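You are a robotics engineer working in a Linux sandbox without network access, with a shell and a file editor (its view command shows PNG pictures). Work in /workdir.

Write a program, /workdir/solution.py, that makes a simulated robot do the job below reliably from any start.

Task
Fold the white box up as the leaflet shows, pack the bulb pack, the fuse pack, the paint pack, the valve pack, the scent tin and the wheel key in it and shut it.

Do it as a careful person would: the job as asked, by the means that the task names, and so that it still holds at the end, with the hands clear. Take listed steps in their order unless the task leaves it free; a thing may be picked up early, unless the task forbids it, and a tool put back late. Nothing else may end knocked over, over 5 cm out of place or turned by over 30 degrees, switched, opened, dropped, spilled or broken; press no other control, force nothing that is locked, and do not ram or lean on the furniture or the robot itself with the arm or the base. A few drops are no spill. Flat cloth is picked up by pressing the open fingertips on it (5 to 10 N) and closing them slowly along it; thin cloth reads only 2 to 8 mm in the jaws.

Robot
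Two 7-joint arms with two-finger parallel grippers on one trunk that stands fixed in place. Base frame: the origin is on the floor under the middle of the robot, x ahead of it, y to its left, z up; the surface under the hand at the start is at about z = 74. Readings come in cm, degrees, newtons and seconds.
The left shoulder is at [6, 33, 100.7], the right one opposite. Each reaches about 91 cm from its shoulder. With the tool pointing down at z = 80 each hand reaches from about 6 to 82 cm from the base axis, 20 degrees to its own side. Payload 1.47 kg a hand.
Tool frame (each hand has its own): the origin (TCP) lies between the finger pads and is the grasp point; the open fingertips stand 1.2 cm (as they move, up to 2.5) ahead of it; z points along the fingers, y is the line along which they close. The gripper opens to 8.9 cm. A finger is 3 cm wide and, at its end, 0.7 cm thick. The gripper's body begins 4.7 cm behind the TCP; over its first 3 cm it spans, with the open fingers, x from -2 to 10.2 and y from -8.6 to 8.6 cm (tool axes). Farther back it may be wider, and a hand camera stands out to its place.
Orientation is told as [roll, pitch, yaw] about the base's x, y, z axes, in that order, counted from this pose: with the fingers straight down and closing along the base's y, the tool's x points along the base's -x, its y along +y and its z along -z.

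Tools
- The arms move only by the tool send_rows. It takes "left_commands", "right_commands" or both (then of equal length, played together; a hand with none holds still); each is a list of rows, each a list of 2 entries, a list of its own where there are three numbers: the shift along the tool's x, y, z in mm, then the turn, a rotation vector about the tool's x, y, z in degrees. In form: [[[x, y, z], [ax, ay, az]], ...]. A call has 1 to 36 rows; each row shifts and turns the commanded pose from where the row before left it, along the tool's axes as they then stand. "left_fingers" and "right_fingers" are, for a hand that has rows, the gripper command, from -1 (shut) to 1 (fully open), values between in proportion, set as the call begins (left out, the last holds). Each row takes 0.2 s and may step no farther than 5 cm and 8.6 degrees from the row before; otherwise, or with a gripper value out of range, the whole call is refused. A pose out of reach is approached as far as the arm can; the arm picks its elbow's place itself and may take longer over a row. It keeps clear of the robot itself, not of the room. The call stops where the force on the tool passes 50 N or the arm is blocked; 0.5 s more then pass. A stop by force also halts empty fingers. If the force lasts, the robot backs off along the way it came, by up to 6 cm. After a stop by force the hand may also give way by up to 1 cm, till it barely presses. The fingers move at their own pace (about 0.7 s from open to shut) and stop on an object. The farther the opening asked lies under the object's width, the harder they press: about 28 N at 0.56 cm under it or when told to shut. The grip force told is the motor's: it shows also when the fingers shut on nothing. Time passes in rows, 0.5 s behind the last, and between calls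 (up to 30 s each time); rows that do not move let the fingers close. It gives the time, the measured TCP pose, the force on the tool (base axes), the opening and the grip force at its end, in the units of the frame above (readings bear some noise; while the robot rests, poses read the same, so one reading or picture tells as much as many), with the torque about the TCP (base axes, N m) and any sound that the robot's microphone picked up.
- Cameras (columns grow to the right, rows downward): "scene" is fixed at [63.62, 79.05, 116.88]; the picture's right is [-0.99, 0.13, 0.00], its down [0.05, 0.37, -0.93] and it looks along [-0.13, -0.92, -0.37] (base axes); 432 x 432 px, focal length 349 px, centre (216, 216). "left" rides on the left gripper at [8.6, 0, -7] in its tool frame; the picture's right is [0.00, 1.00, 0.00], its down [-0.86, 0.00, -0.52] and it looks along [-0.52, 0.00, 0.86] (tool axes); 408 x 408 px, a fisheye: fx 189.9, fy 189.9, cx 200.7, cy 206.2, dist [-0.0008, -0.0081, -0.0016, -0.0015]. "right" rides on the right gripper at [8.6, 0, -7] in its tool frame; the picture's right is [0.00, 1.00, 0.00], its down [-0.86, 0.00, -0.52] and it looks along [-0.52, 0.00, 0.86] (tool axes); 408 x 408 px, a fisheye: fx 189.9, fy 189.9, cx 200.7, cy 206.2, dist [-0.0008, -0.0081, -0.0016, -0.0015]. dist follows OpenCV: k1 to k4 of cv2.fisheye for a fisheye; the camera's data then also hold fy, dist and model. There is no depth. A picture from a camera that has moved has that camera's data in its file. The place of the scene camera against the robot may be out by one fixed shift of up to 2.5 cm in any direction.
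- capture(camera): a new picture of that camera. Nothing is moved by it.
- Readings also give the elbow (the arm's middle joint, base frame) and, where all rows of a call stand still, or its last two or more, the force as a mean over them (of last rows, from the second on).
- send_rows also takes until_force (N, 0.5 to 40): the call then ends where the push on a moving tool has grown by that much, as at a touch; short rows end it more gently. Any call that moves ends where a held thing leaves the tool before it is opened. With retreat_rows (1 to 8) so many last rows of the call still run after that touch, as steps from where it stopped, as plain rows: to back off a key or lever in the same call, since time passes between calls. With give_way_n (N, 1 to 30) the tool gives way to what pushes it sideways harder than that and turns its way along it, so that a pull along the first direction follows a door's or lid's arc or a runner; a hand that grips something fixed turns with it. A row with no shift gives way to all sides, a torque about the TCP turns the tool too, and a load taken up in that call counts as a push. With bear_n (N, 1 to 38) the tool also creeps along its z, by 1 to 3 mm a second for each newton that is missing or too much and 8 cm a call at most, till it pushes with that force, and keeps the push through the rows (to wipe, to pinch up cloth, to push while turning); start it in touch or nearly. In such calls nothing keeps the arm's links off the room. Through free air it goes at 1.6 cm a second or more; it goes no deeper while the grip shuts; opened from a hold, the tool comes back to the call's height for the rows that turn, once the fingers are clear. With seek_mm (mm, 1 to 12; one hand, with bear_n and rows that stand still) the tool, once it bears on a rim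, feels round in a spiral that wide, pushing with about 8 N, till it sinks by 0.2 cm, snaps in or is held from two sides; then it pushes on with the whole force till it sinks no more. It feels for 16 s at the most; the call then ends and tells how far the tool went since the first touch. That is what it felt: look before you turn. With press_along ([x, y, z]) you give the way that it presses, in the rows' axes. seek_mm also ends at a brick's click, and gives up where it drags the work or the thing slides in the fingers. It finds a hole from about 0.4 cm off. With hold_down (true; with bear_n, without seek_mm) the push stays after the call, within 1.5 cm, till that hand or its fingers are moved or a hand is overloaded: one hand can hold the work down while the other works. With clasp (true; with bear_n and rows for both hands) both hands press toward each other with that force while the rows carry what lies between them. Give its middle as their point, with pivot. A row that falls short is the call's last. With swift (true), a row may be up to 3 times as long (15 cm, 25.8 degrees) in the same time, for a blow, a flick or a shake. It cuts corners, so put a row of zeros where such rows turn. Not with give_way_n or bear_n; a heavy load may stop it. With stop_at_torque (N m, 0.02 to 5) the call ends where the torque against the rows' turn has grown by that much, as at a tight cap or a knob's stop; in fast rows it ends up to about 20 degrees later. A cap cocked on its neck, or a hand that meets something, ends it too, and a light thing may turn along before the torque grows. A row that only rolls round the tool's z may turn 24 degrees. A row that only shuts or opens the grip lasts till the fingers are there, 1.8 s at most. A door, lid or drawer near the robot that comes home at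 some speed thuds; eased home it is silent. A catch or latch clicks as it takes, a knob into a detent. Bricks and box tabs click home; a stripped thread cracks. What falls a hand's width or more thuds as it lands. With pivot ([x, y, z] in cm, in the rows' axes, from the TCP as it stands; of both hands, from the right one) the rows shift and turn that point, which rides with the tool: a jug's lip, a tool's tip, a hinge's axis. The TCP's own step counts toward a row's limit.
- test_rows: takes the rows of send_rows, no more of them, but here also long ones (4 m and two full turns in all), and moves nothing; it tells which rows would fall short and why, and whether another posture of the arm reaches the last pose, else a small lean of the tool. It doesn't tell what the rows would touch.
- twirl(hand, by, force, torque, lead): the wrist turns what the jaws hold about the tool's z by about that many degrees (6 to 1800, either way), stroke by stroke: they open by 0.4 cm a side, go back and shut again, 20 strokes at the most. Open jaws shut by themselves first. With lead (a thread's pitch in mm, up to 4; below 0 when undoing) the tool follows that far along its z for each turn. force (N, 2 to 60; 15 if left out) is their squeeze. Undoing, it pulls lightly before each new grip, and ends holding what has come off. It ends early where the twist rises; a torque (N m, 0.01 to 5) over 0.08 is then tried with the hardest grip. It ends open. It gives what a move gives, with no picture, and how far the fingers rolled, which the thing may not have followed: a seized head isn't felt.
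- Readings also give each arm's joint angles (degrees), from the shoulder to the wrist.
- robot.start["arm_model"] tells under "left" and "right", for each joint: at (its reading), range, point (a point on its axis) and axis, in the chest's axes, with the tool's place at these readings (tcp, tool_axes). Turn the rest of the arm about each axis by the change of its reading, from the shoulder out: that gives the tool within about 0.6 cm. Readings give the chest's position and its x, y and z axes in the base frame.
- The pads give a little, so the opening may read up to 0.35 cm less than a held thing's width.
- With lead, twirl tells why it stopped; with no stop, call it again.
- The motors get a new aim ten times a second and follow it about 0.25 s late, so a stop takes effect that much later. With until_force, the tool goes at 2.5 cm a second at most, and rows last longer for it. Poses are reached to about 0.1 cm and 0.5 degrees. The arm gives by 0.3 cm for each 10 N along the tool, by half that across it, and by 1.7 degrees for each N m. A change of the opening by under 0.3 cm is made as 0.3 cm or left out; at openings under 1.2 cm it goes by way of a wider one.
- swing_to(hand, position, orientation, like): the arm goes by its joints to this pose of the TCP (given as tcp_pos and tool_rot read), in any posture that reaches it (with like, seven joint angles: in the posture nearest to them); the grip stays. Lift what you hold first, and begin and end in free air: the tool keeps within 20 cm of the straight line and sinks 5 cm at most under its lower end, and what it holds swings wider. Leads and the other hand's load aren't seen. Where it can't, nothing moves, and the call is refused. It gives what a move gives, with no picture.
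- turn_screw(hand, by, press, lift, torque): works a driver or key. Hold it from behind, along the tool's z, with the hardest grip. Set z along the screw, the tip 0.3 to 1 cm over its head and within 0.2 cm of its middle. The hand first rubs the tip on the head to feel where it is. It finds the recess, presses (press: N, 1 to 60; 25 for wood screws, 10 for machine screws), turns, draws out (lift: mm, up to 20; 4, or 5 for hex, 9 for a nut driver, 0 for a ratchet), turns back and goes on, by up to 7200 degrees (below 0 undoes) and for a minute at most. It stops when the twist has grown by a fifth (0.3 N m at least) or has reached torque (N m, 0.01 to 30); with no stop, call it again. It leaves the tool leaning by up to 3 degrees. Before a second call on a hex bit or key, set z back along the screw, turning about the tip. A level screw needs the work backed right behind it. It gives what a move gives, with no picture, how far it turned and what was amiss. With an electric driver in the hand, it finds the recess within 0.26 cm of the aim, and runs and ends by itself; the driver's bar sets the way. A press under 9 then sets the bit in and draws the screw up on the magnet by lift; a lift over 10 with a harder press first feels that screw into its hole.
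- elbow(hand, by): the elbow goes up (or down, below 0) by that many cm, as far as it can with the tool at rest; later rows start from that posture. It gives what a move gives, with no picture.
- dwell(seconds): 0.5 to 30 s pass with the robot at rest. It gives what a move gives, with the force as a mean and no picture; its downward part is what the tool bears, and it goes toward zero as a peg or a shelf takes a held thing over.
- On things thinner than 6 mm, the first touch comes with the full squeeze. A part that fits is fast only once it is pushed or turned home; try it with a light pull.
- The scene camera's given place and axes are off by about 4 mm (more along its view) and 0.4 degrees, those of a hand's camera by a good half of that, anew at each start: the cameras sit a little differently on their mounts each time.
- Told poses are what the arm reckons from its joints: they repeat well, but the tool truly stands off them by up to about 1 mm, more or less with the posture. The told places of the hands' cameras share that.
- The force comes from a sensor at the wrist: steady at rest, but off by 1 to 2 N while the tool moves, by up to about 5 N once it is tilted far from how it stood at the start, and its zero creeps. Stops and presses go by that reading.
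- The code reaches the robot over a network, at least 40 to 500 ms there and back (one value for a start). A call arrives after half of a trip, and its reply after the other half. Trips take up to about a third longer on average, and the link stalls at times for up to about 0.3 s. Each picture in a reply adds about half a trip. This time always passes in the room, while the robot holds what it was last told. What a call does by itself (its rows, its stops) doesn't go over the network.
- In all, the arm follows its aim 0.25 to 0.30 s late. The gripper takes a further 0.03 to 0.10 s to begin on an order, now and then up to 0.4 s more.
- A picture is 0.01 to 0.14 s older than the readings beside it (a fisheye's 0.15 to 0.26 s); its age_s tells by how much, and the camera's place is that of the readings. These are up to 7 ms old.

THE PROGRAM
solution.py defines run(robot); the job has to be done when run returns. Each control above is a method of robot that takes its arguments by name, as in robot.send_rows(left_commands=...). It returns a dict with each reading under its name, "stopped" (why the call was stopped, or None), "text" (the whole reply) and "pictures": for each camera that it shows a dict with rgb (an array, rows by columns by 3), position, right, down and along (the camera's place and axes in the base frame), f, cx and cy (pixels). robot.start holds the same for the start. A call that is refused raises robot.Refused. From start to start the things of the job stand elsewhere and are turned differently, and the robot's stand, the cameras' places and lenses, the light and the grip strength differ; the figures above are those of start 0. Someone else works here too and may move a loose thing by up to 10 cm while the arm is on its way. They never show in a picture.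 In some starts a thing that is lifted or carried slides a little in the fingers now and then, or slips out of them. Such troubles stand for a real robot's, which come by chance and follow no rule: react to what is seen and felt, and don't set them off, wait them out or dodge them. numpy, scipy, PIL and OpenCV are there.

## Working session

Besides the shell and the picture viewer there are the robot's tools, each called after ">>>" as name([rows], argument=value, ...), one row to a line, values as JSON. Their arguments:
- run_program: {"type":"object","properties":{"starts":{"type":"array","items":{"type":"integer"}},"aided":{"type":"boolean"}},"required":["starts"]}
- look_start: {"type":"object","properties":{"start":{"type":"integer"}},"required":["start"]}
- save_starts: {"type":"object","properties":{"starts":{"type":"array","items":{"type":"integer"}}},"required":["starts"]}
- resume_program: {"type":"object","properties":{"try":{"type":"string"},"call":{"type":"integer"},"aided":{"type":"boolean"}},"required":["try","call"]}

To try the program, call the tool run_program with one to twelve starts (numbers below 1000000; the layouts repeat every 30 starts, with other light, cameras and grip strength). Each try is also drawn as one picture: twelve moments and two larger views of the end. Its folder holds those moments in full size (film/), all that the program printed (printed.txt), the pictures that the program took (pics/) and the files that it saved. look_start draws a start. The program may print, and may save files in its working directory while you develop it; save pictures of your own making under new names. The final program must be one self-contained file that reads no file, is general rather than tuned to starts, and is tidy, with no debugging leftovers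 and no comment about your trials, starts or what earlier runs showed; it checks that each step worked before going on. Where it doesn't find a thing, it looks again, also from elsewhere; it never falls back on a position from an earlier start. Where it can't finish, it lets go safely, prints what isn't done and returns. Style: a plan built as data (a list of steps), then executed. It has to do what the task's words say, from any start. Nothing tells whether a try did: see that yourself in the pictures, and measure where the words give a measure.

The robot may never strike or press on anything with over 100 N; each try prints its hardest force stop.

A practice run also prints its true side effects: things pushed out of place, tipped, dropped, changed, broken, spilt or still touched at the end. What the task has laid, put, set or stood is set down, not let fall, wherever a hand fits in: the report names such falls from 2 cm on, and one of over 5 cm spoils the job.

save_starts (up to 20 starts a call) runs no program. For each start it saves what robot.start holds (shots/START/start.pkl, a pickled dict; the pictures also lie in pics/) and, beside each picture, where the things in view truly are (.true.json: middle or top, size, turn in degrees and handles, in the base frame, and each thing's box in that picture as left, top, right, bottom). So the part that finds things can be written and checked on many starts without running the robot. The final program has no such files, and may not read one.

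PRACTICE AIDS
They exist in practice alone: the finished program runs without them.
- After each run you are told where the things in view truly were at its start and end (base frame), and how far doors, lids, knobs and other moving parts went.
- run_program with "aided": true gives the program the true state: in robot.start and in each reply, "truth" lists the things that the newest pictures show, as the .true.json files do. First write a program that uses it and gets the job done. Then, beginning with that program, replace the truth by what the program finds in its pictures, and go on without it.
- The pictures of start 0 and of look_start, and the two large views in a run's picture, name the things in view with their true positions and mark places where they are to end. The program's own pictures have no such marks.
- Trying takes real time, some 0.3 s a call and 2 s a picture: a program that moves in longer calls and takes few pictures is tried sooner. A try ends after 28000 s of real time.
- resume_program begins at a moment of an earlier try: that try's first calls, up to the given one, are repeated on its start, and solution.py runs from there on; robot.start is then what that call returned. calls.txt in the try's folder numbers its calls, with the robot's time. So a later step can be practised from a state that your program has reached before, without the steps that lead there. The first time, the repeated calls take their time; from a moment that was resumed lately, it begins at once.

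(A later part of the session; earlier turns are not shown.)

```bash
cd /workdir && sed -n 1300,1710p solution.py
```

```text
def holding(grip, foot, camera=None):
    """The hand's pose when the gripped thing stands on this point."""
    camera = grip.camera if camera is None else camera
    rot = tool(camera, camera + 180, grip.lean)
    return foot - rot @ grip.spot, rot


def room_for_hand(points, pose, gap):
    """How far some points stay from a hand that comes down to this pose."""
    x, y, z = ((points - pose[0]) @ pose[1]).T
    return np.min([np.max([z - front, back - x, x - ahead, np.abs(y) - gap / 2 - width], 0)
                   for front, back, ahead, width in HAND_PARTS], initial=10)


def best_grip(job, thing, turns):
    """The most upright grip that the arm reaches and the neighbours leave room for, or None."""
    hand = 'left' if thing.foot[1] > 0 else 'right'
    out = bearing(thing.foot - shoulder(hand))
    if job.boxed(thing.foot):                  # the camera has to keep away from the lid
        hand, out = job.box.fore, -45 * job.box.side
    others = [solid(other) for other in job.things.values() if other.name != thing.name]
    others += [solid(in_place(job.box, name)) for name in job.packed]
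    rim = job.box.rim()
    rim, grips = rim[rim[:, 2] > TABLE + 1], []
    angles = range(0, 180, 15) if KINDS[thing.name].round else turns
    for angle, lean, play in product(angles, range(0, 46, 5), (2.4, 1.1)):
        camera, width = out + wrap(thing.yaw + angle - out, 180), thing.size[0 if angle == 90 else 1]
        rot = tool(camera, camera + 180, lean)
        pads = np.interp(thing.size[2], (2.1, 2.7, 4, 9), (0.6, 1.2, 1.2, 6)) + 1.48 * sin(lean) + 0.8 * cos(lean)
        spot, opening = vec(0, 0, tip_ahead(width) - 0.8) - pads * rot[2], min(width + play, 8.88)
        pose = thing.foot - rot @ spot, rot
        fingers = [thing.foot + heading(camera) * x + heading(camera + 90) * y * (opening / 2 + 1.2)
                   for x in (-1.5, 0, 1.5) for y in (-1, 1)]
        room = min(1.5, room_for_hand(rim, pose, opening), *(distance_to(*pair) for pair in product(others, fingers)))
        misses = sum(name == thing.name and abs(wrap(camera - tried, 180)) < 20 for name, tried in job.missed)
        cost = lean + 20 * (1.5 - room) + 10 * (play < 2) + 25 * misses + abs(camera - out) / 15
        if width < 7.5 and slack(hand, pose) > 1.5:
            grips.append(Grip(hand, camera, lean, spot, width, opening, cost))
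    return min(grips, key=lambda grip: grip.cost, default=None)


def sight(job, name, turns):
    """Look at a thing from close above till it is seen where it was expected."""
    rig = job.rig
    for aside in (0, 5, -5, 0):
        thing = job.things[name]
        grip = best_grip(job, thing, turns)
        if grip is None:
            raise Trouble(f'the {name} is out of reach')
        idle = next(hand for hand in SIGN if hand != grip.hand)
        view = camera_pose(thing.foot + Z * 20 + heading(grip.camera + 90) * aside, holding(grip, thing.foot)[1])
        if min(distance_to(job.box.rim(), point) for point in (view[0], thing.foot)) < 9:
            view = raised(view, max(0, job.box.top() - 7.5))
        rig.untwist(grip.hand)
        approach(job, idle, (vec(42, 42 * SIGN[idle], TABLE + 27), tool()))
        approach(job, grip.hand, within_reach(grip.hand, view), gap=grip.opening, still=2)
        seen = job.note_things([rig.shot(grip.hand)], [name]).get(name)
        if seen and norm(seen.foot - thing.foot) < 2.5 and seen.size == thing.size:
            fitted = best_grip(job, seen, turns)
            if fitted and fitted.hand == grip.hand:
                return fitted, seen
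    del job.things[name]
    raise Trouble(f'the {name} is not where it was')


def carry_height(job, thing, goal):
    """The key topples and rolls away if it falls, so it is kept low unless something lies in its way."""
    passed = [distance_to(vec(thing.foot, goal), other.foot) for other in job.things.values() if other is not thing]
    return LOW if thing.name == 'wheel key' and min(passed, default=99) > 9 else CARRY


def pick_up(job, grip, thing, height):
    """Grip a thing and lift it to a height."""
    rig, hand = job.rig, grip.hand
    above = holding(grip, thing.foot + Z * (OVER_WALL if job.boxed(thing.foot) else min(thing.size[2], 4) + 1))
    rig.go(hand, *rig.over(hand, above, rig.aim[hand][0][2] - TABLE), gap=grip.opening)
    if job.boxed(thing.foot):
        job.missed.append((thing.name, grip.camera))
    if not rig.go(hand, holding(grip, thing.foot), touch=4):
        if not job.boxed(thing.foot) or rig.pose(hand)[0][2] - tip_ahead(grip.opening) > TABLE + 3.3:
            raise Trouble(f'the fingers met something at the {thing.name}')
        rig.go(hand, raised(rig.pose(hand), 0.2))              # it may lie on top of another
    for gap in np.arange(grip.width - 0.45, min(thing.size) - 0.9, -0.4):
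        rig.go(hand, gap=gap, still=5)
        if rig.gripping(hand, 6):
            break
    widest = max(thing.size) if thing.name == 'wheel key' else grip.width      # it may lie on its side
    if not rig.gripping(hand, 6) or rig.gap(hand) > widest + 0.9:
        rig.go(hand, gap=grip.opening, still=3)
        raise Trouble(f'the {thing.name} is not in the grip')
    job.held, job.missed, rig.trail[hand] = hand, [], [rig.aim[hand]]
    del job.things[thing.name]
    carry(job, raised(rig.aim[hand], height))


def let_go(job):
    """Open the fingers and draw them up, clear of whatever stands between them."""
    rig, hand = job.rig, job.held
    job.held, rig.trail[hand] = None, []
    rig.go(hand, gap=rig.gap(hand) + 1.0, still=3)
    rig.lift_off(hand, by=9)


def carry(job, *way, step=3, touch=None):
    """Move the held thing. Returns False if a touch ended the move."""
    rig, hand = job.rig, job.held
    arrived = rig.go(hand, *(within_reach(hand, pose) for pose in way), step=step, touch=touch)
    if not rig.gripping(hand):
        let_go(job)
        raise Trouble('a thing slipped out of the fingers')
    return arrived


def set_down(job, pose, anyhow=False):
    """Lower the held thing till it stands, and let go of it."""
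    rig, hand = job.rig, job.held
    if carry(job, raised(pose, 1.2), touch=3):
        carry(job, raised(pose, -0.6), step=0.25, touch=2.5)
    if rig.pose(hand)[0][2] - pose[0][2] > 1.5 and not anyhow:
        raise Trouble('the place for a thing is not free')
    let_go(job)


def work_zone(job):
    """Outlines of the room that the blank sweeps on its way to the edge, and that the folding takes."""
    box, goal = job.box, work_place(job)
    shift, swivel = goal.centre - box.centre, wrap(goal.lid - box.lid)
    swept = [corners for t in (0, 0.5, 1) for corners in box.moved(*shift[:2] * t, swivel * t).corners()]
    return [np.vstack(swept), goal.world([(a, v, 0) for a in (-15, 18) for v in (-27, 41)])]


def in_the_way(job):
    zone = work_zone(job)
    return [name for name, thing in job.things.items()
            if min(distance_to(outline, point) for outline in zone for point in solid(thing)) < 1.2]


def free_place(job, thing, hand):
    """A bare place in easy reach, near the thing and clear of the work and of the other things."""
    def room(free):
        return cv2.distanceTransform(np.uint8(free), cv2.DIST_L2, 5) * CELL - np.hypot(*thing.size[:2]) / 2

    def outside(outlines):
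        free = np.ones(MAP.shape[:2], np.uint8)
        for points in outlines:
            cv2.fillPoly(free, [cv2.convexHull(np.int32(np.round(cells(points))))], 0)
        return free

    others = [solid(other) for other in job.things.values() if other is not thing]
    stretch = np.linalg.norm((MAP - shoulder(hand))[..., :2], axis=-1)
    sideways = MAP[..., 1] * SIGN[hand] - (30 if thing.size[2] > HEADROOM else 12)
    margin = np.min([room(job.bare | (outside([solid(thing)]) == 0)) - 2, room(outside(work_zone(job))) - 2.5,
                     room(outside(others)) - 4, 66 - stretch, stretch - 25, sideways, np.zeros_like(stretch)], 0)
    return MAP.reshape(-1, 3)[np.argmax(20 * margin - np.linalg.norm(MAP - thing.foot, axis=-1))]


def move_aside(job, name):
    """Move a thing to a free place on the table. One that stands on end or on its rim is laid down there."""
    box, (grip, thing) = job.box, sight(job, name, (0, 90))
    foot, v = free_place(job, thing, grip.hand), box.local(thing.foot)[1]
    camera, height, way = bearing(foot - shoulder(grip.hand)), carry_height(job, thing, foot), []
    if job.boxed(thing.foot):
        way += [((LANE, min(v, 3), OVER_WALL), grip.camera)]
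    if box.top() > 2 and any(distance_to(box.rim(), point) < 5 for point in np.linspace(thing.foot, foot, 12)):
        way += [((LANE, end.clip(BEFORE, BEHIND), height), 0) for end in (v, box.local(foot)[1])]
    pick_up(job, grip, thing, OVER_WALL if job.boxed(thing.foot) else height)
    carry(job, *(holding(grip, box.world(point), turned) for point, turned in way),
          holding(grip, foot + Z * height, camera))
    point, rot = holding(grip, foot, camera)
    if thing.size[2] > HEADROOM:
        thing = thing._replace(size=KINDS[name].size)
        point, rot = holding(grip._replace(lean=grip.lean + 55), foot + Z * 1.3, camera)
    elif name == 'scent tin' and job.rig.gap(grip.hand) < 4:
        rot = rot @ spin(X * 40 * SIGN[grip.hand])
    carry(job, (point + Z * min(height, 3), rot))
    set_down(job, (point, rot))
    job.things[name] = thing._replace(foot=foot, yaw=thing.yaw + camera - grip.camera)


def make_room(job, attempt):
    for name in in_the_way(job):
        move_aside(job, name)


def room_made(job, attempt):
    return surveyed(job) and not in_the_way(job)


def handy(job, name):
    """Whether a thing can go into the box as it lies."""
    thing = job.things[name]
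    grip = best_grip(job, thing, PLACES[name][2:])
    return grip and grip.lean == 0 and grip.cost < 32 and thing.size[2] < HEADROOM and not job.boxed(thing.foot)


def put_in(job, grip, thing):
    """Carry a thing low to the box, round the raised lid if need be, and set it in its place."""
    box, place = job.box, PLACES[thing.name][:2]
    (a, v, _), camera, height = box.local(thing.foot), box.lid + 180, carry_height(job, thing, box.centre)
    if v > BEFORE:
        way = [((LANE, v.clip(3, BEHIND), height), 0), ((LANE, 3, height), 0), ((LANE, 3, OVER_WALL), camera)]
    else:
        way = [((a.clip(3, 12), BEFORE, z), camera) for z in (height, OVER_WALL)]
    pick_up(job, grip, thing, height)
    carry(job, *(holding(grip, box.world(point), turned) for point, turned in way + [((*place, OVER_WALL), camera)]))
    set_down(job, holding(grip, box.world((*place, CARD)), camera))
    job.packed.add(thing.name)


def slide_free(job, name):
    """Slide a thing that has fallen into the box under a fingertip, to where the fingers get round it."""
    rig, box, thing = job.rig, job.box, job.things[name]
    others = [solid(in_place(box, other)) for other in job.packed]

    def cost(shift):
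        slid = thing._replace(foot=thing.foot + shift)
        grip, points = best_grip(job, slid, (0, 90)), solid(slid)
        free = all(distance_to(*pair) > -0.3 for pair in product(others, points)) and box.encloses(points).all()
        return (grip.cost if grip and free else 200) + 3 * norm(shift)

    shift = min((heading(angle) * length for length in (0, 2, 4) for angle in range(0, 360, 45)), key=cost)
    if norm(shift) > 0:
        hand, rot = box.fore, tool()
        approach(job, hand, (thing.foot + Z * 12, rot), gap=0, still=1)
        zero = rig.force(hand)
        if not rig.go(hand, (thing.foot + Z * 4, rot), touch=3):
            rig.bear(hand, 6, zero)
            rig.go(hand, (rig.aim[hand][0] + shift * 1.15, rot), step=0.5)
            job.things[name] = thing._replace(foot=thing.foot + shift)
        rig.lift_off(hand)


def pack(job, attempt, name):
    """Put a thing in. One that lies amiss in the box is taken out first; if it can't be, it is left there."""
    if job.boxed(job.things[name].foot):
        if attempt > 4:
            return job.marks.add(name + ' left')
        slide_free(job, name)
        return move_aside(job, name)
    for _ in range(3):
        if handy(job, name):
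            grip, thing = sight(job, name, PLACES[name][2:])
            if handy(job, name):
                return put_in(job, grip, thing)
        move_aside(job, name)


def take_stock(job, name):
    """See whether a thing lies well, and has knocked no other aside. If it isn't seen, what was felt counts."""
    shots, felt = look(job, {'back wall': 30}), name in job.packed
    job.packed.discard(name)
    job.things.pop(name, None)
    if name not in job.note_things(shots, [name]):
        survey(job)
    if felt and lies_well(job.box, job.things.get(name, in_place(job.box, name))):
        job.things.pop(name, None)
        job.packed.add(name)
    if not any(job.boxed(thing.foot) for thing in job.things.values()):
        seen = [job.find_boxed(shots, other) for other in job.packed - {name}]
        job.things.update({thing.name: thing for thing in seen if thing and not lies_well(job.box, thing)})
        job.packed -= set(job.things)


# ---------------------------------------------------------------- the plan

Step = namedtuple('Step', 'what act observe done needs tries', defaults=[(), TRIES])


def folding(what, act, folds, needs=(), close=None, **settings):
    """A step that is done when the cameras see each named fold at its angle or more."""
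    return Step(what, partial(act, **settings), partial(look, folds=folds, close=close),
                lambda job, attempt: job.box.folded(folds, slack=max(0, 2 * attempt - 2)), needs)


def packing():
    """A step for each thing; each needs those before it to be still in their places."""
    steps = []
    for name in KINDS:
        steps.append(Step(f'pack the {name}', partial(pack, name=name), partial(take_stock, name=name),
                          partial(stowed, name=name), [*steps, PULL, FIND], tries=7))
    return steps


def stowed(job, attempt, name):
    return name in job.packed or name + ' left' in job.marks


def marked(mark):
    return lambda job, attempt: mark in job.marks


def restock(job):
    if not surveyed(job):
        survey(job)


def starting(name, **settings):
    """A step that opens a far crease a little. That is too little to be seen; the fold that follows shows it."""
    return Step(f'start the {name}', partial(start_far_panel, name=name, **settings), look,
                lambda job, attempt: name + ' started' in job.marks or job.box.folds[name] > 55, [ALIGN])


def look_at_front(job):
    """The front wall stays upright only when the inner wall is wedged behind it."""
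    job.box = job.box.moved(folds={'inner wall': 0})
    shots = look(job, {'front wall': 0})
    if job.box.folds['front wall'] > 80:
        job.box = fit_box(shots, job.box.moved(folds=ROLLED), reaches=(4, 2, 2))


def look_at_lid(job):
    """From above, the open box has much the same edges as the shut one; but it shows what is in it."""
    shots = look(job, {'lid': SHUT})
    if sum(job.find_boxed(shots, name) is not None for name in KINDS) > 2 or agreement(shots, job.box) < 0.6:
        job.box = read_folds(shots, job.box, READ_TOGETHER['lid'], steepest=70)


SHUT = 86
FIND = Step('find the box and the things', survey, lambda job: None, surveyed)
ALIGN = Step("lay the blank along the table's edge", align, look, aligned, tries=8)
PULL = Step('pull the box onto the table', pull_onto_table, look, on_the_table)
START_SIDE = starting('far side', clamp='fore', lifter='rear', v=(-1, 3), width=WALL, reach=14.95, top=50)
ROLL_FRONT = Step('roll the front wall over the ears', roll_front_wall, look_at_front,
                  lambda job, attempt: 'pinched' in job.marks and job.box.folds['inner wall'] > 80)
START_WING = starting('far wing', clamp='rear', lifter='fore', v=(22, 20), width=TUCK, reach=13.6, top=54)
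START_BACK = folding('start the back wall', start_back_wall, {'back wall': 13}, [ALIGN])
RAISE_BACK = folding('raise the back wall', raise_back_wall, {'back wall': 34}, [START_BACK])
PACKING = packing()
PLAN = [
    FIND,
    Step('make room for the folding', make_room, restock, room_made, tries=8),
    Step('true up the cameras', calibrate, lambda job: None, marked('calibrated'), [ALIGN]),
    folding('fold the far side up', fold_far_panel, {'far side': 70}, [START_SIDE], name='far side', holder='rear',
            pin=(-1, 1, tool(60, 120, 20), 25), v=0, width=WALL, top=140, limit=10, seconds=20),
    folding('fold the near side up', fold_near_panel, {'near side': 70}, [ALIGN], name='near side',
            pin=(2, -1, tool(0, -70, 20), 25), v=2, width=WALL, top=140, limit=10, seconds=20),
    folding('turn the back ears in', fold_ears, {'far back ear': 70, 'near back ear': 70},
            close=EAR, which='back', least=70, top=145, seconds=5),
    folding('turn the front ears in', fold_ears, {'far front ear': 62, 'near front ear': 62},
            close=-EAR, which='front', least=62, top=140, seconds=2),
    folding('crease the top of the front wall', crease_wall_top, {'wall top': 42}, [ALIGN]),
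    folding('raise the front wall', raise_front_wall, {'front wall': 35}, [ALIGN]),
    ROLL_FRONT,
    Step('lock the front wall', lock_front_wall, look, marked('locked'), [ROLL_FRONT]),
    folding('fold the far wing in', fold_far_panel, {'far wing': 84}, [START_WING], name='far wing', holder='fore',
            pin=(-1, 21, tool(-60, -120, 20), 28), v=21.5, width=TUCK, top=153, limit=16, seconds=12),
    folding('fold the near wing in', fold_near_panel, {'near wing': 84}, [ALIGN], name='near wing',
            pin=(1, 19.5, tool(0, -80, 25), 28), v=21.5, width=TUCK, top=153, limit=16, seconds=12),
    folding('fold the flap in', fold_flap, {'flap': 40}, [ALIGN]),
    RAISE_BACK,
    PULL,
    *PACKING,
    Step('shut the lid', shut_lid, look_at_lid, lambda job, attempt: job.box.folded({'lid': SHUT}),
         [*PACKING, PULL, RAISE_BACK]),
]


def recover(job):
    """After a mishap: take what is held back as far as it goes, set it down and bring both hands clear."""
    rig, hand = job.rig, job.held
    if hand:
        (origin, _), *way = rig.trail[hand]
        with suppress(Trouble):
            carry(job, *way[::-1])
        if job.held:
            set_down(job, raised(rig.aim[hand], origin[2] - rig.aim[hand][0][2]), anyhow=True)
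    for hand in sorted(SIGN, key=rig.pressing):
        rig.back_out(hand, job.clear_height())


def withdraw(job):
    for hand in SIGN:
        with suppress(Trouble):
            job.rig.rest(hand)


def goes_through(job, step, stage, *arguments):
    """Run one stage of a step, and recover if it meets with trouble."""
    job.rig.trail.update({hand: [] for hand in SIGN if hand != job.held})
    try:
        stage(job, *arguments)
        return True
    except Trouble as trouble:
        print(f'While trying to {step.what}: {trouble}.')
    with suppress(Trouble):
        recover(job)
    return False


def carry_out(job, step):
    """Do a step till it is seen to be done. Returns whether it is."""
    for attempt in range(step.tries):
        if step.done(job, attempt):
            return True
        if not all(carry_out(job, needed) for needed in step.needs):
            return False
        goes_through(job, step, step.act, attempt)
        if not any(goes_through(job, step, step.observe) for _ in range(2)):
            return False
    return step.done(job, step.tries)


def run(robot):
    job, steps = Job(robot), list(PLAN)
    withdraw(job)
    while steps and carry_out(job, steps[0]):
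        del steps[0]
    withdraw(job)
    undone = '; '.join(step.what for step in steps)
    print(f'Not done: {undone}.' if undone else 'The box is folded, packed and shut.')
```

```bash
cd /workdir && ls start0/pics pics | head -40; ls runs | tail -8; ls runs/081* | head -40; ls tmp | grep -i leaf
```

```text
pics:

start0/pics:
000_left.json
000_left.png
000_right.json
000_right.png
000_scene.json
000_scene.png
081_start107
081_start108
081_start109
081_start110
081_start111
081_start112
081_start113
081_start114
runs/081_start103:
calls.txt
film
film.png
pics
printed.txt
solution.py

runs/081_start104:
calls.txt
film
film.png
pics
printed.txt
solution.py

runs/081_start105:
calls.txt
film
film.png
pics
printed.txt
solution.py

runs/081_start106:
calls.txt
film
film.png
pics
printed.txt
solution.py

runs/081_start107:
calls.txt
film
film.png
pics
printed.txt
solution.py

leaf.png
```

View /workdir/tmp/leaf.png

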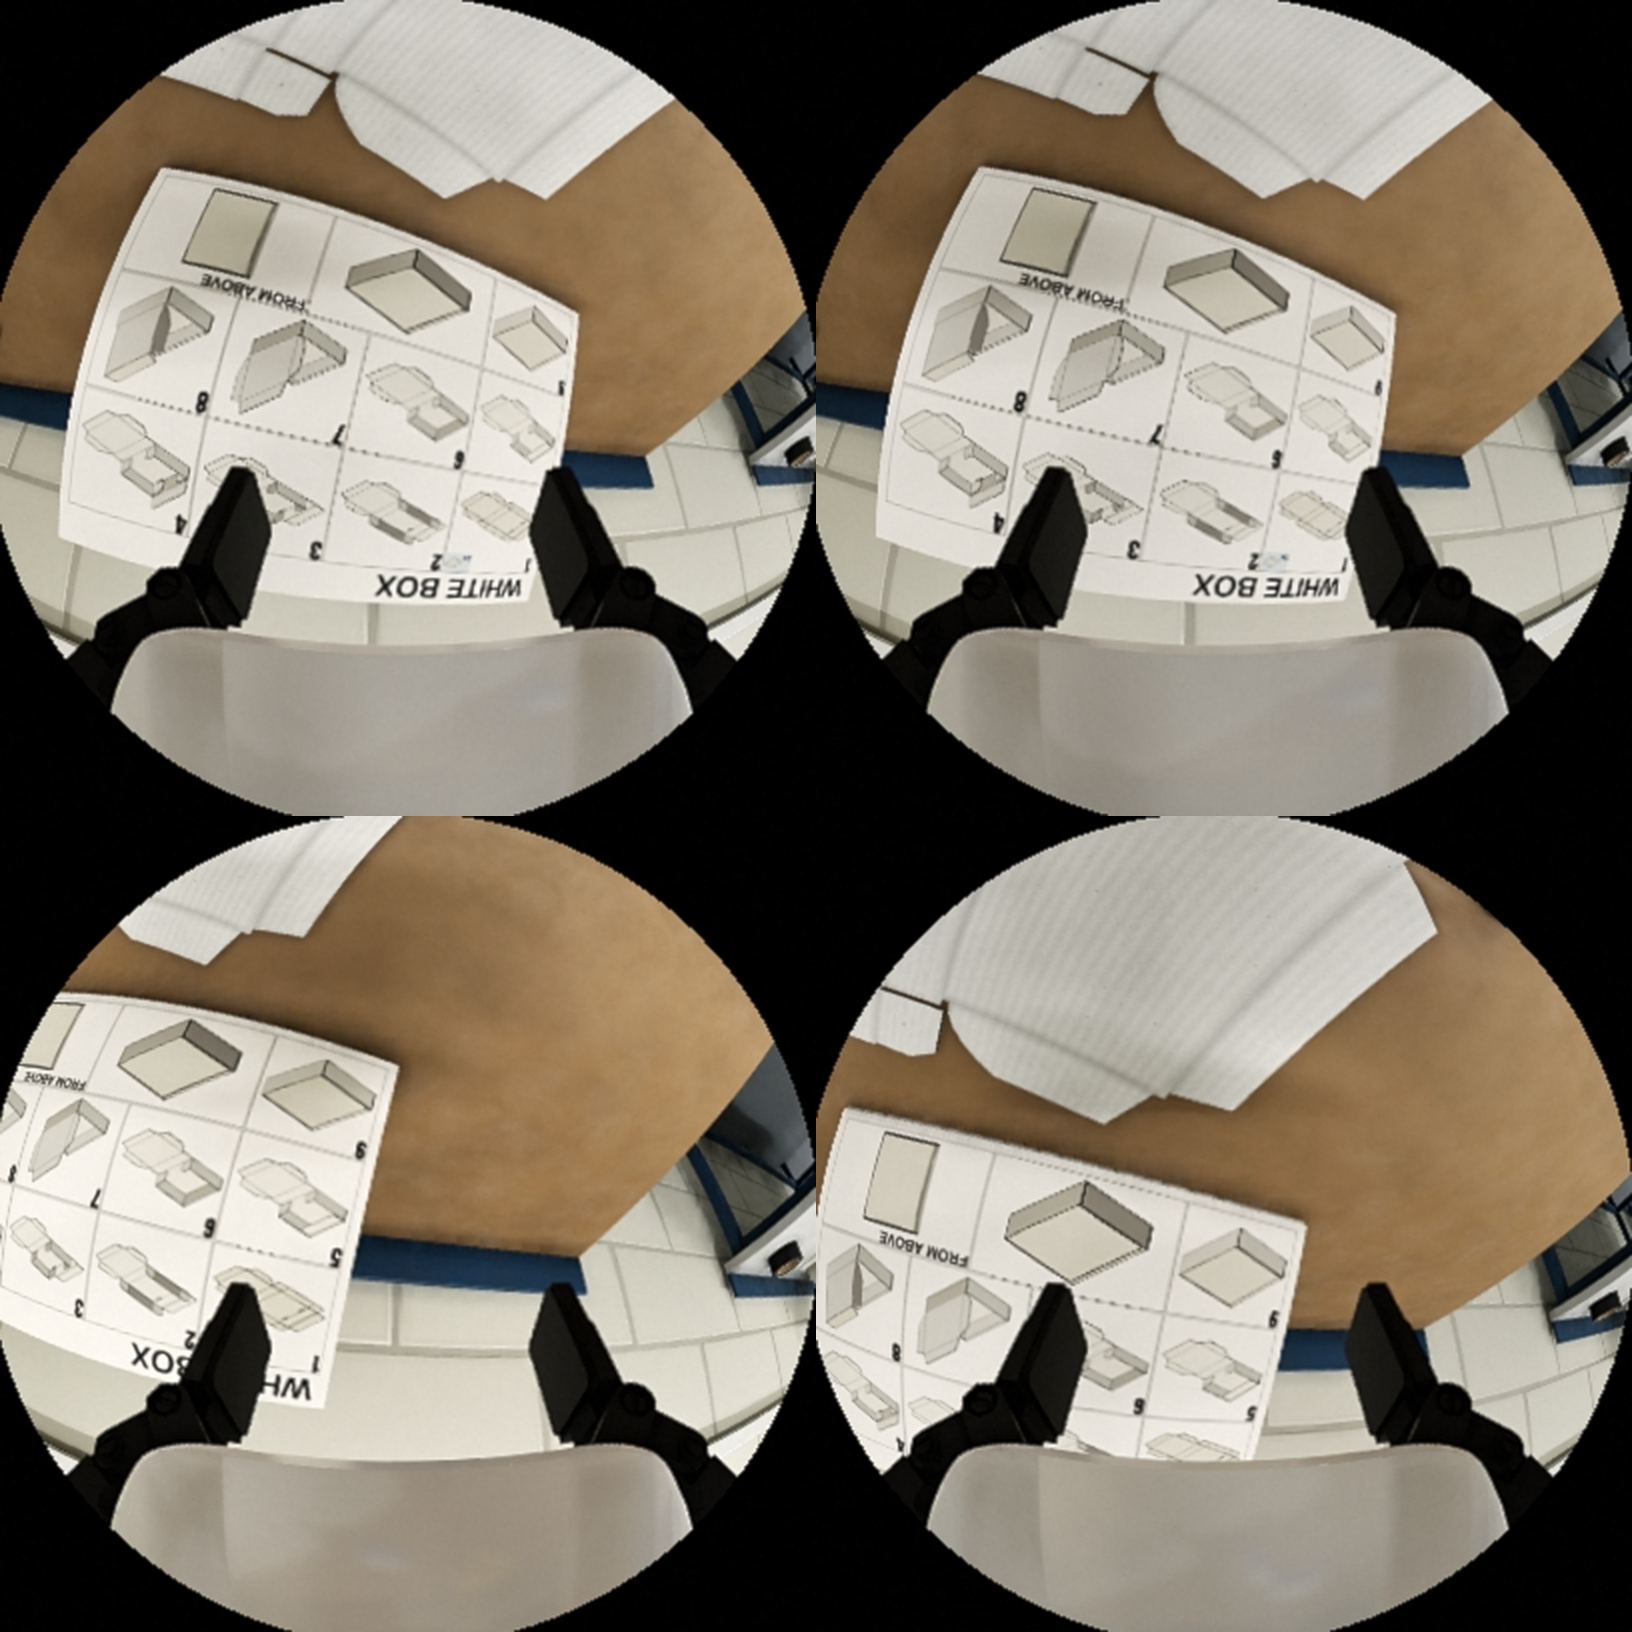

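View /workdir/start0/pics/000_scene.png

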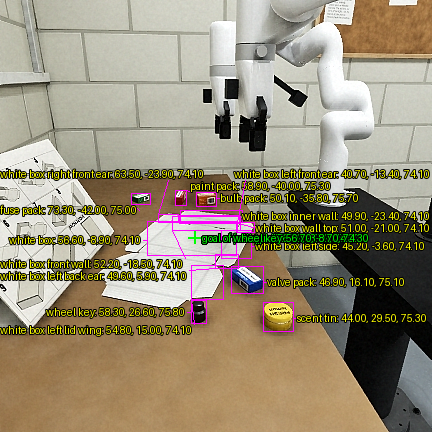

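View /workdir/runs/081_start109/film.png

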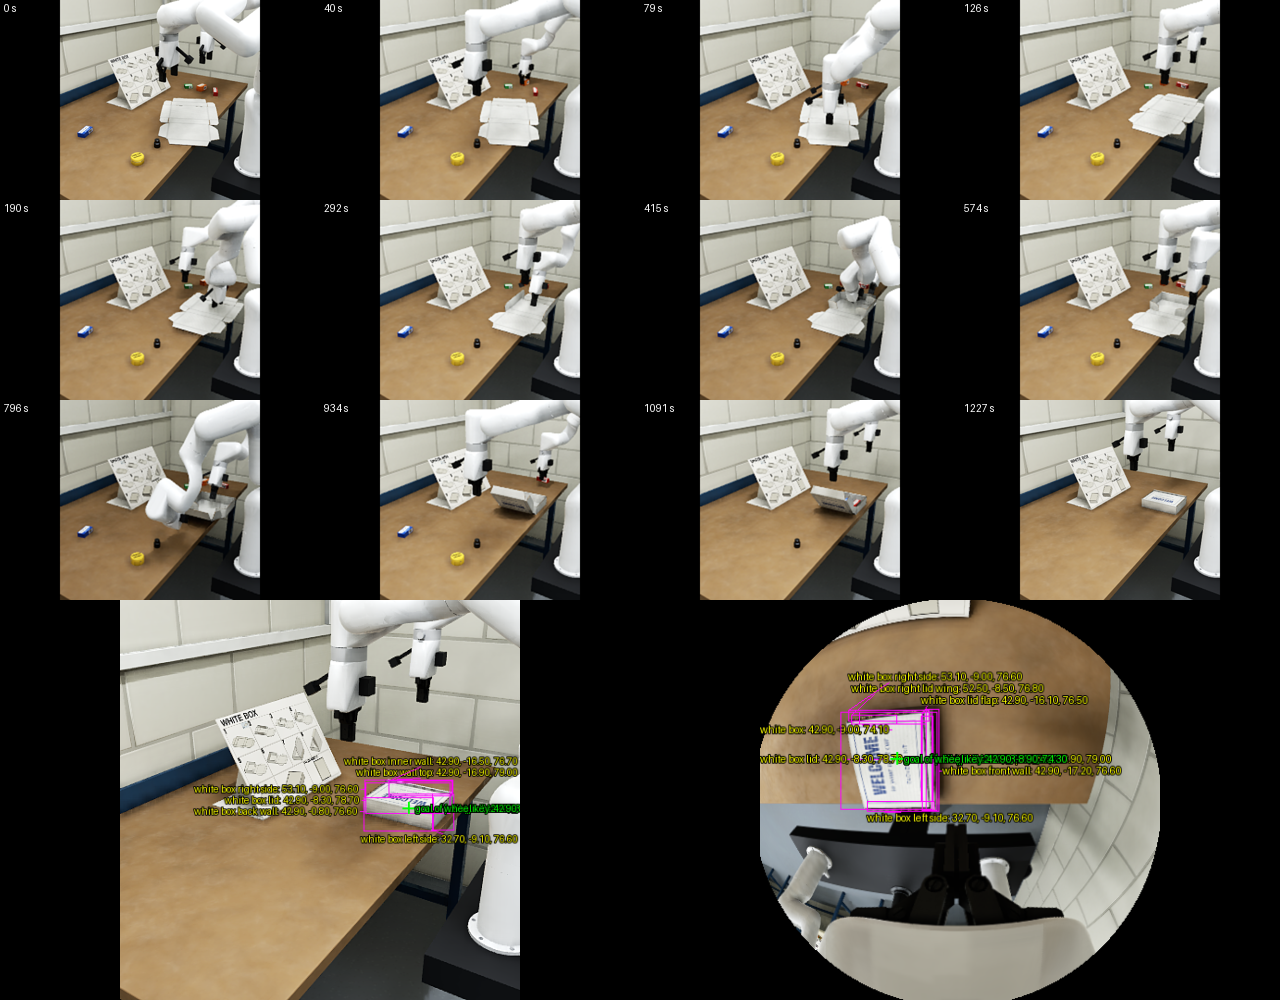

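```bash
cd /workdir && cp -r src tmp/src_081 && cat build.py && cat dev_tail.py && cat tmp/ed.py && cat tmp/cap.py && cat lg.sh l1.sh && ls runs | sed 's/_start.*//' | uniq -c | tail -12
```

```text
"""python build.py [final | stop=N | run=DIR step=N]"""
import sys,glob,pickle,base64
A=dict(a.split('=') if '=' in a else (a,1) for a in sys.argv[1:])
s=''.join(open(f).read() for f in sorted(glob.glob('/workdir/src/*.py')))
if 'final' not in A:
    R=None
    if 'run' in A:
        d=glob.glob('/workdir/runs/'+A['run']+'*')[0]; st=pickle.load(open(d+'/dev.pkl','rb'))['states'][int(A['step'])]
        if 'call' in A:
            l=[l for l in pickle.load(open(d+'/dev.pkl','rb'))['looks'] if l['call']==int(A['call'])][0]; st.update(box=l['after'],call=l['call'])
        R=base64.b64encode(pickle.dumps(st)).decode(); print('resume',d.split('/')[-1],'call',st['call'])
    s+=open('/workdir/dev_tail.py').read()+f"\nRESUME={R!r}\nSTOP={A.get('stop')}\n"
    if 'extra' in A: s+=open(A['extra']).read()
open('/workdir/solution.py','w').write(s); exec(s,{'__name__':'x'})


# ======================= DEV =======================
import pickle, base64, time as _time
np.set_printoptions(precision=2, suppress=True, linewidth=200)
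SH = {'base': 'B', 'front wall': 'FW', 'wall top': 'WT', 'inner wall': 'IW', 'back wall': 'BW', 'lid': 'LID', 'flap': 'FL', 'far side': 'fS', 'near side': 'nS', 'far front ear': 'fFE', 'near front ear': 'nFE', 'far back ear': 'fBE', 'near back ear': 'nBE', 'far wing': 'fW', 'near wing': 'nW'}
class Spy:
    def __init__(s, robot):
        s.r, s.n, s.start, s.Refused = robot, 0, robot.start, robot.Refused
        s.T, s.fresh, s.log, s.t, s.looks = {}, {}, [], 0, []
        s.eat(robot.start)
    def eat(s, r):
        for t in r.get('truth', []): s.T[t['name']] = t; s.fresh[t['name']] = s.n
        s.t = r.get('t', s.t)
    def __getattr__(s, name):
        def call(**kw):
            r = getattr(s.r, name)(**kw); s.n += 1; s.eat(r)
            msg = ' / '.join(l for l in r['text'].split('\n') if not l.startswith(('t:', 'left_', 'right_', 'chest', 'stops so far', 'left joints allow', 'right joints allow', 'picture')))
            if name != 'capture':
                s.log.append(f"{s.n} t={s.t:.0f} " + ' | '.join(f"{h[0]}{'*' if h + '_commands' in kw else ''} p{r[h+'_tcp_pos']} F{r[h+'_contact_force']} g{r[h+'_finger_gap']}/{r[h+'_grip_force']}" for h in SIGN) + ' ' + msg[:250] + ' ## ' + name + ' '.join(f" {h[0]}J{[round(q) for q in r[h + '_joint angles']]} E{[round(q) for q in r[h + '_elbow']]}" for h in SIGN))
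                if msg and 'left the tool' not in msg and not ('until_force' in kw and ('as much as was asked' in msg or 'no touch' in msg) and ' / ' not in msg): s.note('  !! %d %s' % (s.n, msg[:200]))
            else: s.log.append(f"{s.n} capture {kw}"); s.caps.append(s.n)
            return r
        return call
    def note(s, text): s.log.append(text); s.notes.append(text)
    notes = []; caps = []
def true_folds(spy, box):
    out = {}
    for n in NAMES[1:]:
        k = n.replace('far', 'right' if box.side > 0 else 'left').replace('near', 'left' if box.side > 0 else 'right').replace('wing', 'lid wing').replace('flap', 'lid flap')
        if 'white box ' + k in spy.T and spy.fresh['white box ' + k] >= spy.caps[-2]: out[n] = spy.T['white box ' + k]['now']
    return out
_last = {}
def changed(n, seen, true):
    old = _last.get(n, (0, 0)); new = (seen, old[1] if true is None else true)
    if abs(new[0] - old[0]) > 3 or abs(new[1] - old[1]) > 3: _last[n] = new; return True
def report(job, spy):
    b = job.box
    if b is None: return ''
    t = true_folds(spy, b); s = ''
    if 'white box' in spy.T:
        w = spy.T['white box']; e = b.centre[:2] - w['centre'][:2]; s = 'ERR%s %.1f tilt%s ' % (e, wrap(b.lid - 90 - w['yaw']), w['tilt']) if norm(e) > 0.25 or w['tilt'] else ''
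    return '(%.1f %.1f %.1f) ' % (b.centre[0] - job.edge, b.centre[1], b.lid) + s + ' '.join(f"{SH[n]}={b.folds[n]:.0f}" + (f"/{t[n]:.0f}" if n in t else '') for n in NAMES[1:] if (b.folds[n] > 3 or abs(t.get(n, 0)) > 3) and changed(n, b.folds[n], t.get(n)))
_look, _play = look, box_views
def box_views(job, *a):
    shots = _play(job, *a); job.last_shots = shots; job.last_caps = job.rig.robot.caps[-2:]; return shots
def run(robot):
    spy = Spy(robot); job = Job(spy); first = 0; states = {}; job.last_shots = []
    if RESUME:
        st = pickle.loads(base64.b64decode(RESUME)); first = st['step']
        job.edge, job.marks, job.rig.mounts, job.bare = st['edge'], st['marks'], st['mounts'], np.unpackbits(st['bare'])[:job.bare.size].reshape(job.bare.shape) > 0
        job.box = Box(*st['box']); job.things = {t[0]: Thing(*t) for t in st['things']}; job.packed = {t if isinstance(t, str) else t[0] for t in st['packed']}
    else: withdraw(job)
    def wrapped(step, number):
        def act(job, attempt):
            if number not in states and job.box:
                states[number] = dict(step=number, call=spy.n, edge=job.edge, marks=set(job.marks), mounts=dict(job.rig.mounts), bare=np.packbits(job.bare), box=(*job.box.centre[:2], job.box.lid, dict(job.box.folds)), things=[tuple(t) for t in job.things.values()], packed=list(job.packed))
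            spy.log.append(f'--- {number} {step.what} #{attempt}')
            try: step.act(job, attempt)
            except Trouble as e: spy.note(f'  TROUBLE at {spy.n}: {e}'); raise
        def observe(job):
            before = job.box; job.last_shots = []
            try: step.observe(job)
            except Trouble as e: spy.note(f'  TROUBLE (look) at {spy.n}: {e}'); raise
            finally:
                if job.last_shots and before: spy.looks.append(dict(step=number, what=step.what, caps=job.last_caps, packed=list(job.packed), call=spy.n, before=(*before.centre[:2], before.lid, dict(before.folds)), after=(*job.box.centre[:2], job.box.lid, dict(job.box.folds)), truth=true_folds(spy, job.box), T=dict(spy.T), mounts=dict(job.rig.mounts), edge=job.edge, hands=[s.hand for s in job.last_shots]))
                ag = ' ag%.2f ' % agreement(job.last_shots, job.box) if job.last_shots else ' '
                spy.note(f'[{number} c{spy.n} t{spy.t:.0f}] {step.what[:20]}{ag}' + report(job, spy) + ('' if not job.packed else ' in:' + ','.join(n[0] for n in job.packed)))
        return step._replace(act=act, observe=observe, needs=[wrapped(n, number) for n in step.needs])
    result = 'ALL DONE'
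    import builtins; out = builtins.print; globals()['print'] = lambda *a: None
    try:
        for number, step in list(enumerate(PLAN))[first:STOP]:
            if not carry_out(job, wrapped(step, number)): result = f'FAILED at {number} {step.what}'; break
        if STOP is None: withdraw(job)
    except Exception:
        import traceback; result = traceback.format_exc()
    open('notes.txt', 'w').write('\n'.join(spy.notes + [result]) + '\n'); open('log.txt', 'w').write('\n'.join(spy.log) + '\n')
    pickle.dump(dict(states=states, looks=spy.looks), open('dev.pkl', 'wb'))
    out(result, 't=%.0f' % spy.t, 'troubles', sum('TROUBLE' in n for n in spy.notes))
import re
def sub(f,a,b,n=1):
    f='/workdir/'+f; s=open(f).read(); assert s.count(a)>=1,(f,a); assert n==0 or s.count(a)==n,(f,a,s.count(a)); open(f,'w').write(s.replace(a,b))
def between(f,a,b,new):
    f='/workdir/'+f; s=open(f).read(); i=s.index(a); j=s.index(b,i) if b else len(s); open(f,'w').write(s[:i]+new+s[j:])
A,B,C,D,E,F,G,H,I=['src/'+n+'.py' for n in 'a_geometry b_box c_vision d_things e_rig f_look g_fold h_pack i_plan'.split()]
"""cap.py run call ... : sheet of pictures of a run without a dev log; negative numbers count captures from the end"""
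import glob,cv2,sys,numpy as np
def caps(d):
    c=[int(l.split()[0]) for l in open(d+'/calls.txt') if 'capture' in l]
    p=sorted([f for f in glob.glob(d+'/pics/*.png') if not f.split('/')[-1].startswith('000_')],key=lambda f:int(f.split('/')[-1].split('_')[0]))
    return dict(zip(c,p[-len(c):]))
def sheet(ims,n):
    ims+= [np.zeros_like(ims[0])]*(-len(ims)%n)
    cv2.imwrite('/workdir/tmp/m.png',np.vstack([np.hstack(ims[i:i+n]) for i in range(0,len(ims),n)]))
if __name__=='__main__':
    P=caps(glob.glob('/workdir/runs/'+sys.argv[1]+'*')[0]); ims=[]
    for c in map(int,sys.argv[2:]):
        c=list(P)[c] if c<0 else c
        im=cv2.resize(cv2.imread(P[c]),None,fx=1.2,fy=1.2,interpolation=cv2.INTER_CUBIC)[:400]; cv2.putText(im,str(c)+P[c][-9:-4],(5,20),0,0.6,(0,255,255),2); ims.append(im)
    sheet(ims,3)
#!/bin/bash
# lg.sh run from to [j]
awk -v a=$2 -v b=$3 '($1+0>=a && $1+0<=b)' /workdir/runs/$1*/log.txt | if [ -z "$4" ]; then sed 's/ ## .*//'; else cat; fi | sed 's/stopped in row \([0-9]*\)[^:]*: the force on the tool changed.*got/touch\1/; s/; the commanded pose is now the measured one//' | cut -c1-${W:-230}
#!/bin/bash
# only the moving hand
W=400 ./lg.sh $1 $2 $3 | grep -v capture | sed -E 's/ (l|r) p\[[^]]*\] F\[[^]]*\] g[0-9.]*\/[0-9.]*//; s/ \|//; s/, /,/g; s/no touch.*//' | cut -c1-${W:-170}
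      1 070
      1 071
     12 072
      1 073
     12 074
      1 075
     12 076
      1 077
     12 078
      1 079
      1 080
     12 081
```

```bash
cd /workdir && python - <<'E'
from PIL import Image
im=Image.open('tmp/leaf.png').crop((40,150,600,620)).rotate(180).resize((1120,940),Image.LANCZOS); im.save('tmp/m.png')
E
```

```text
(no output)
```

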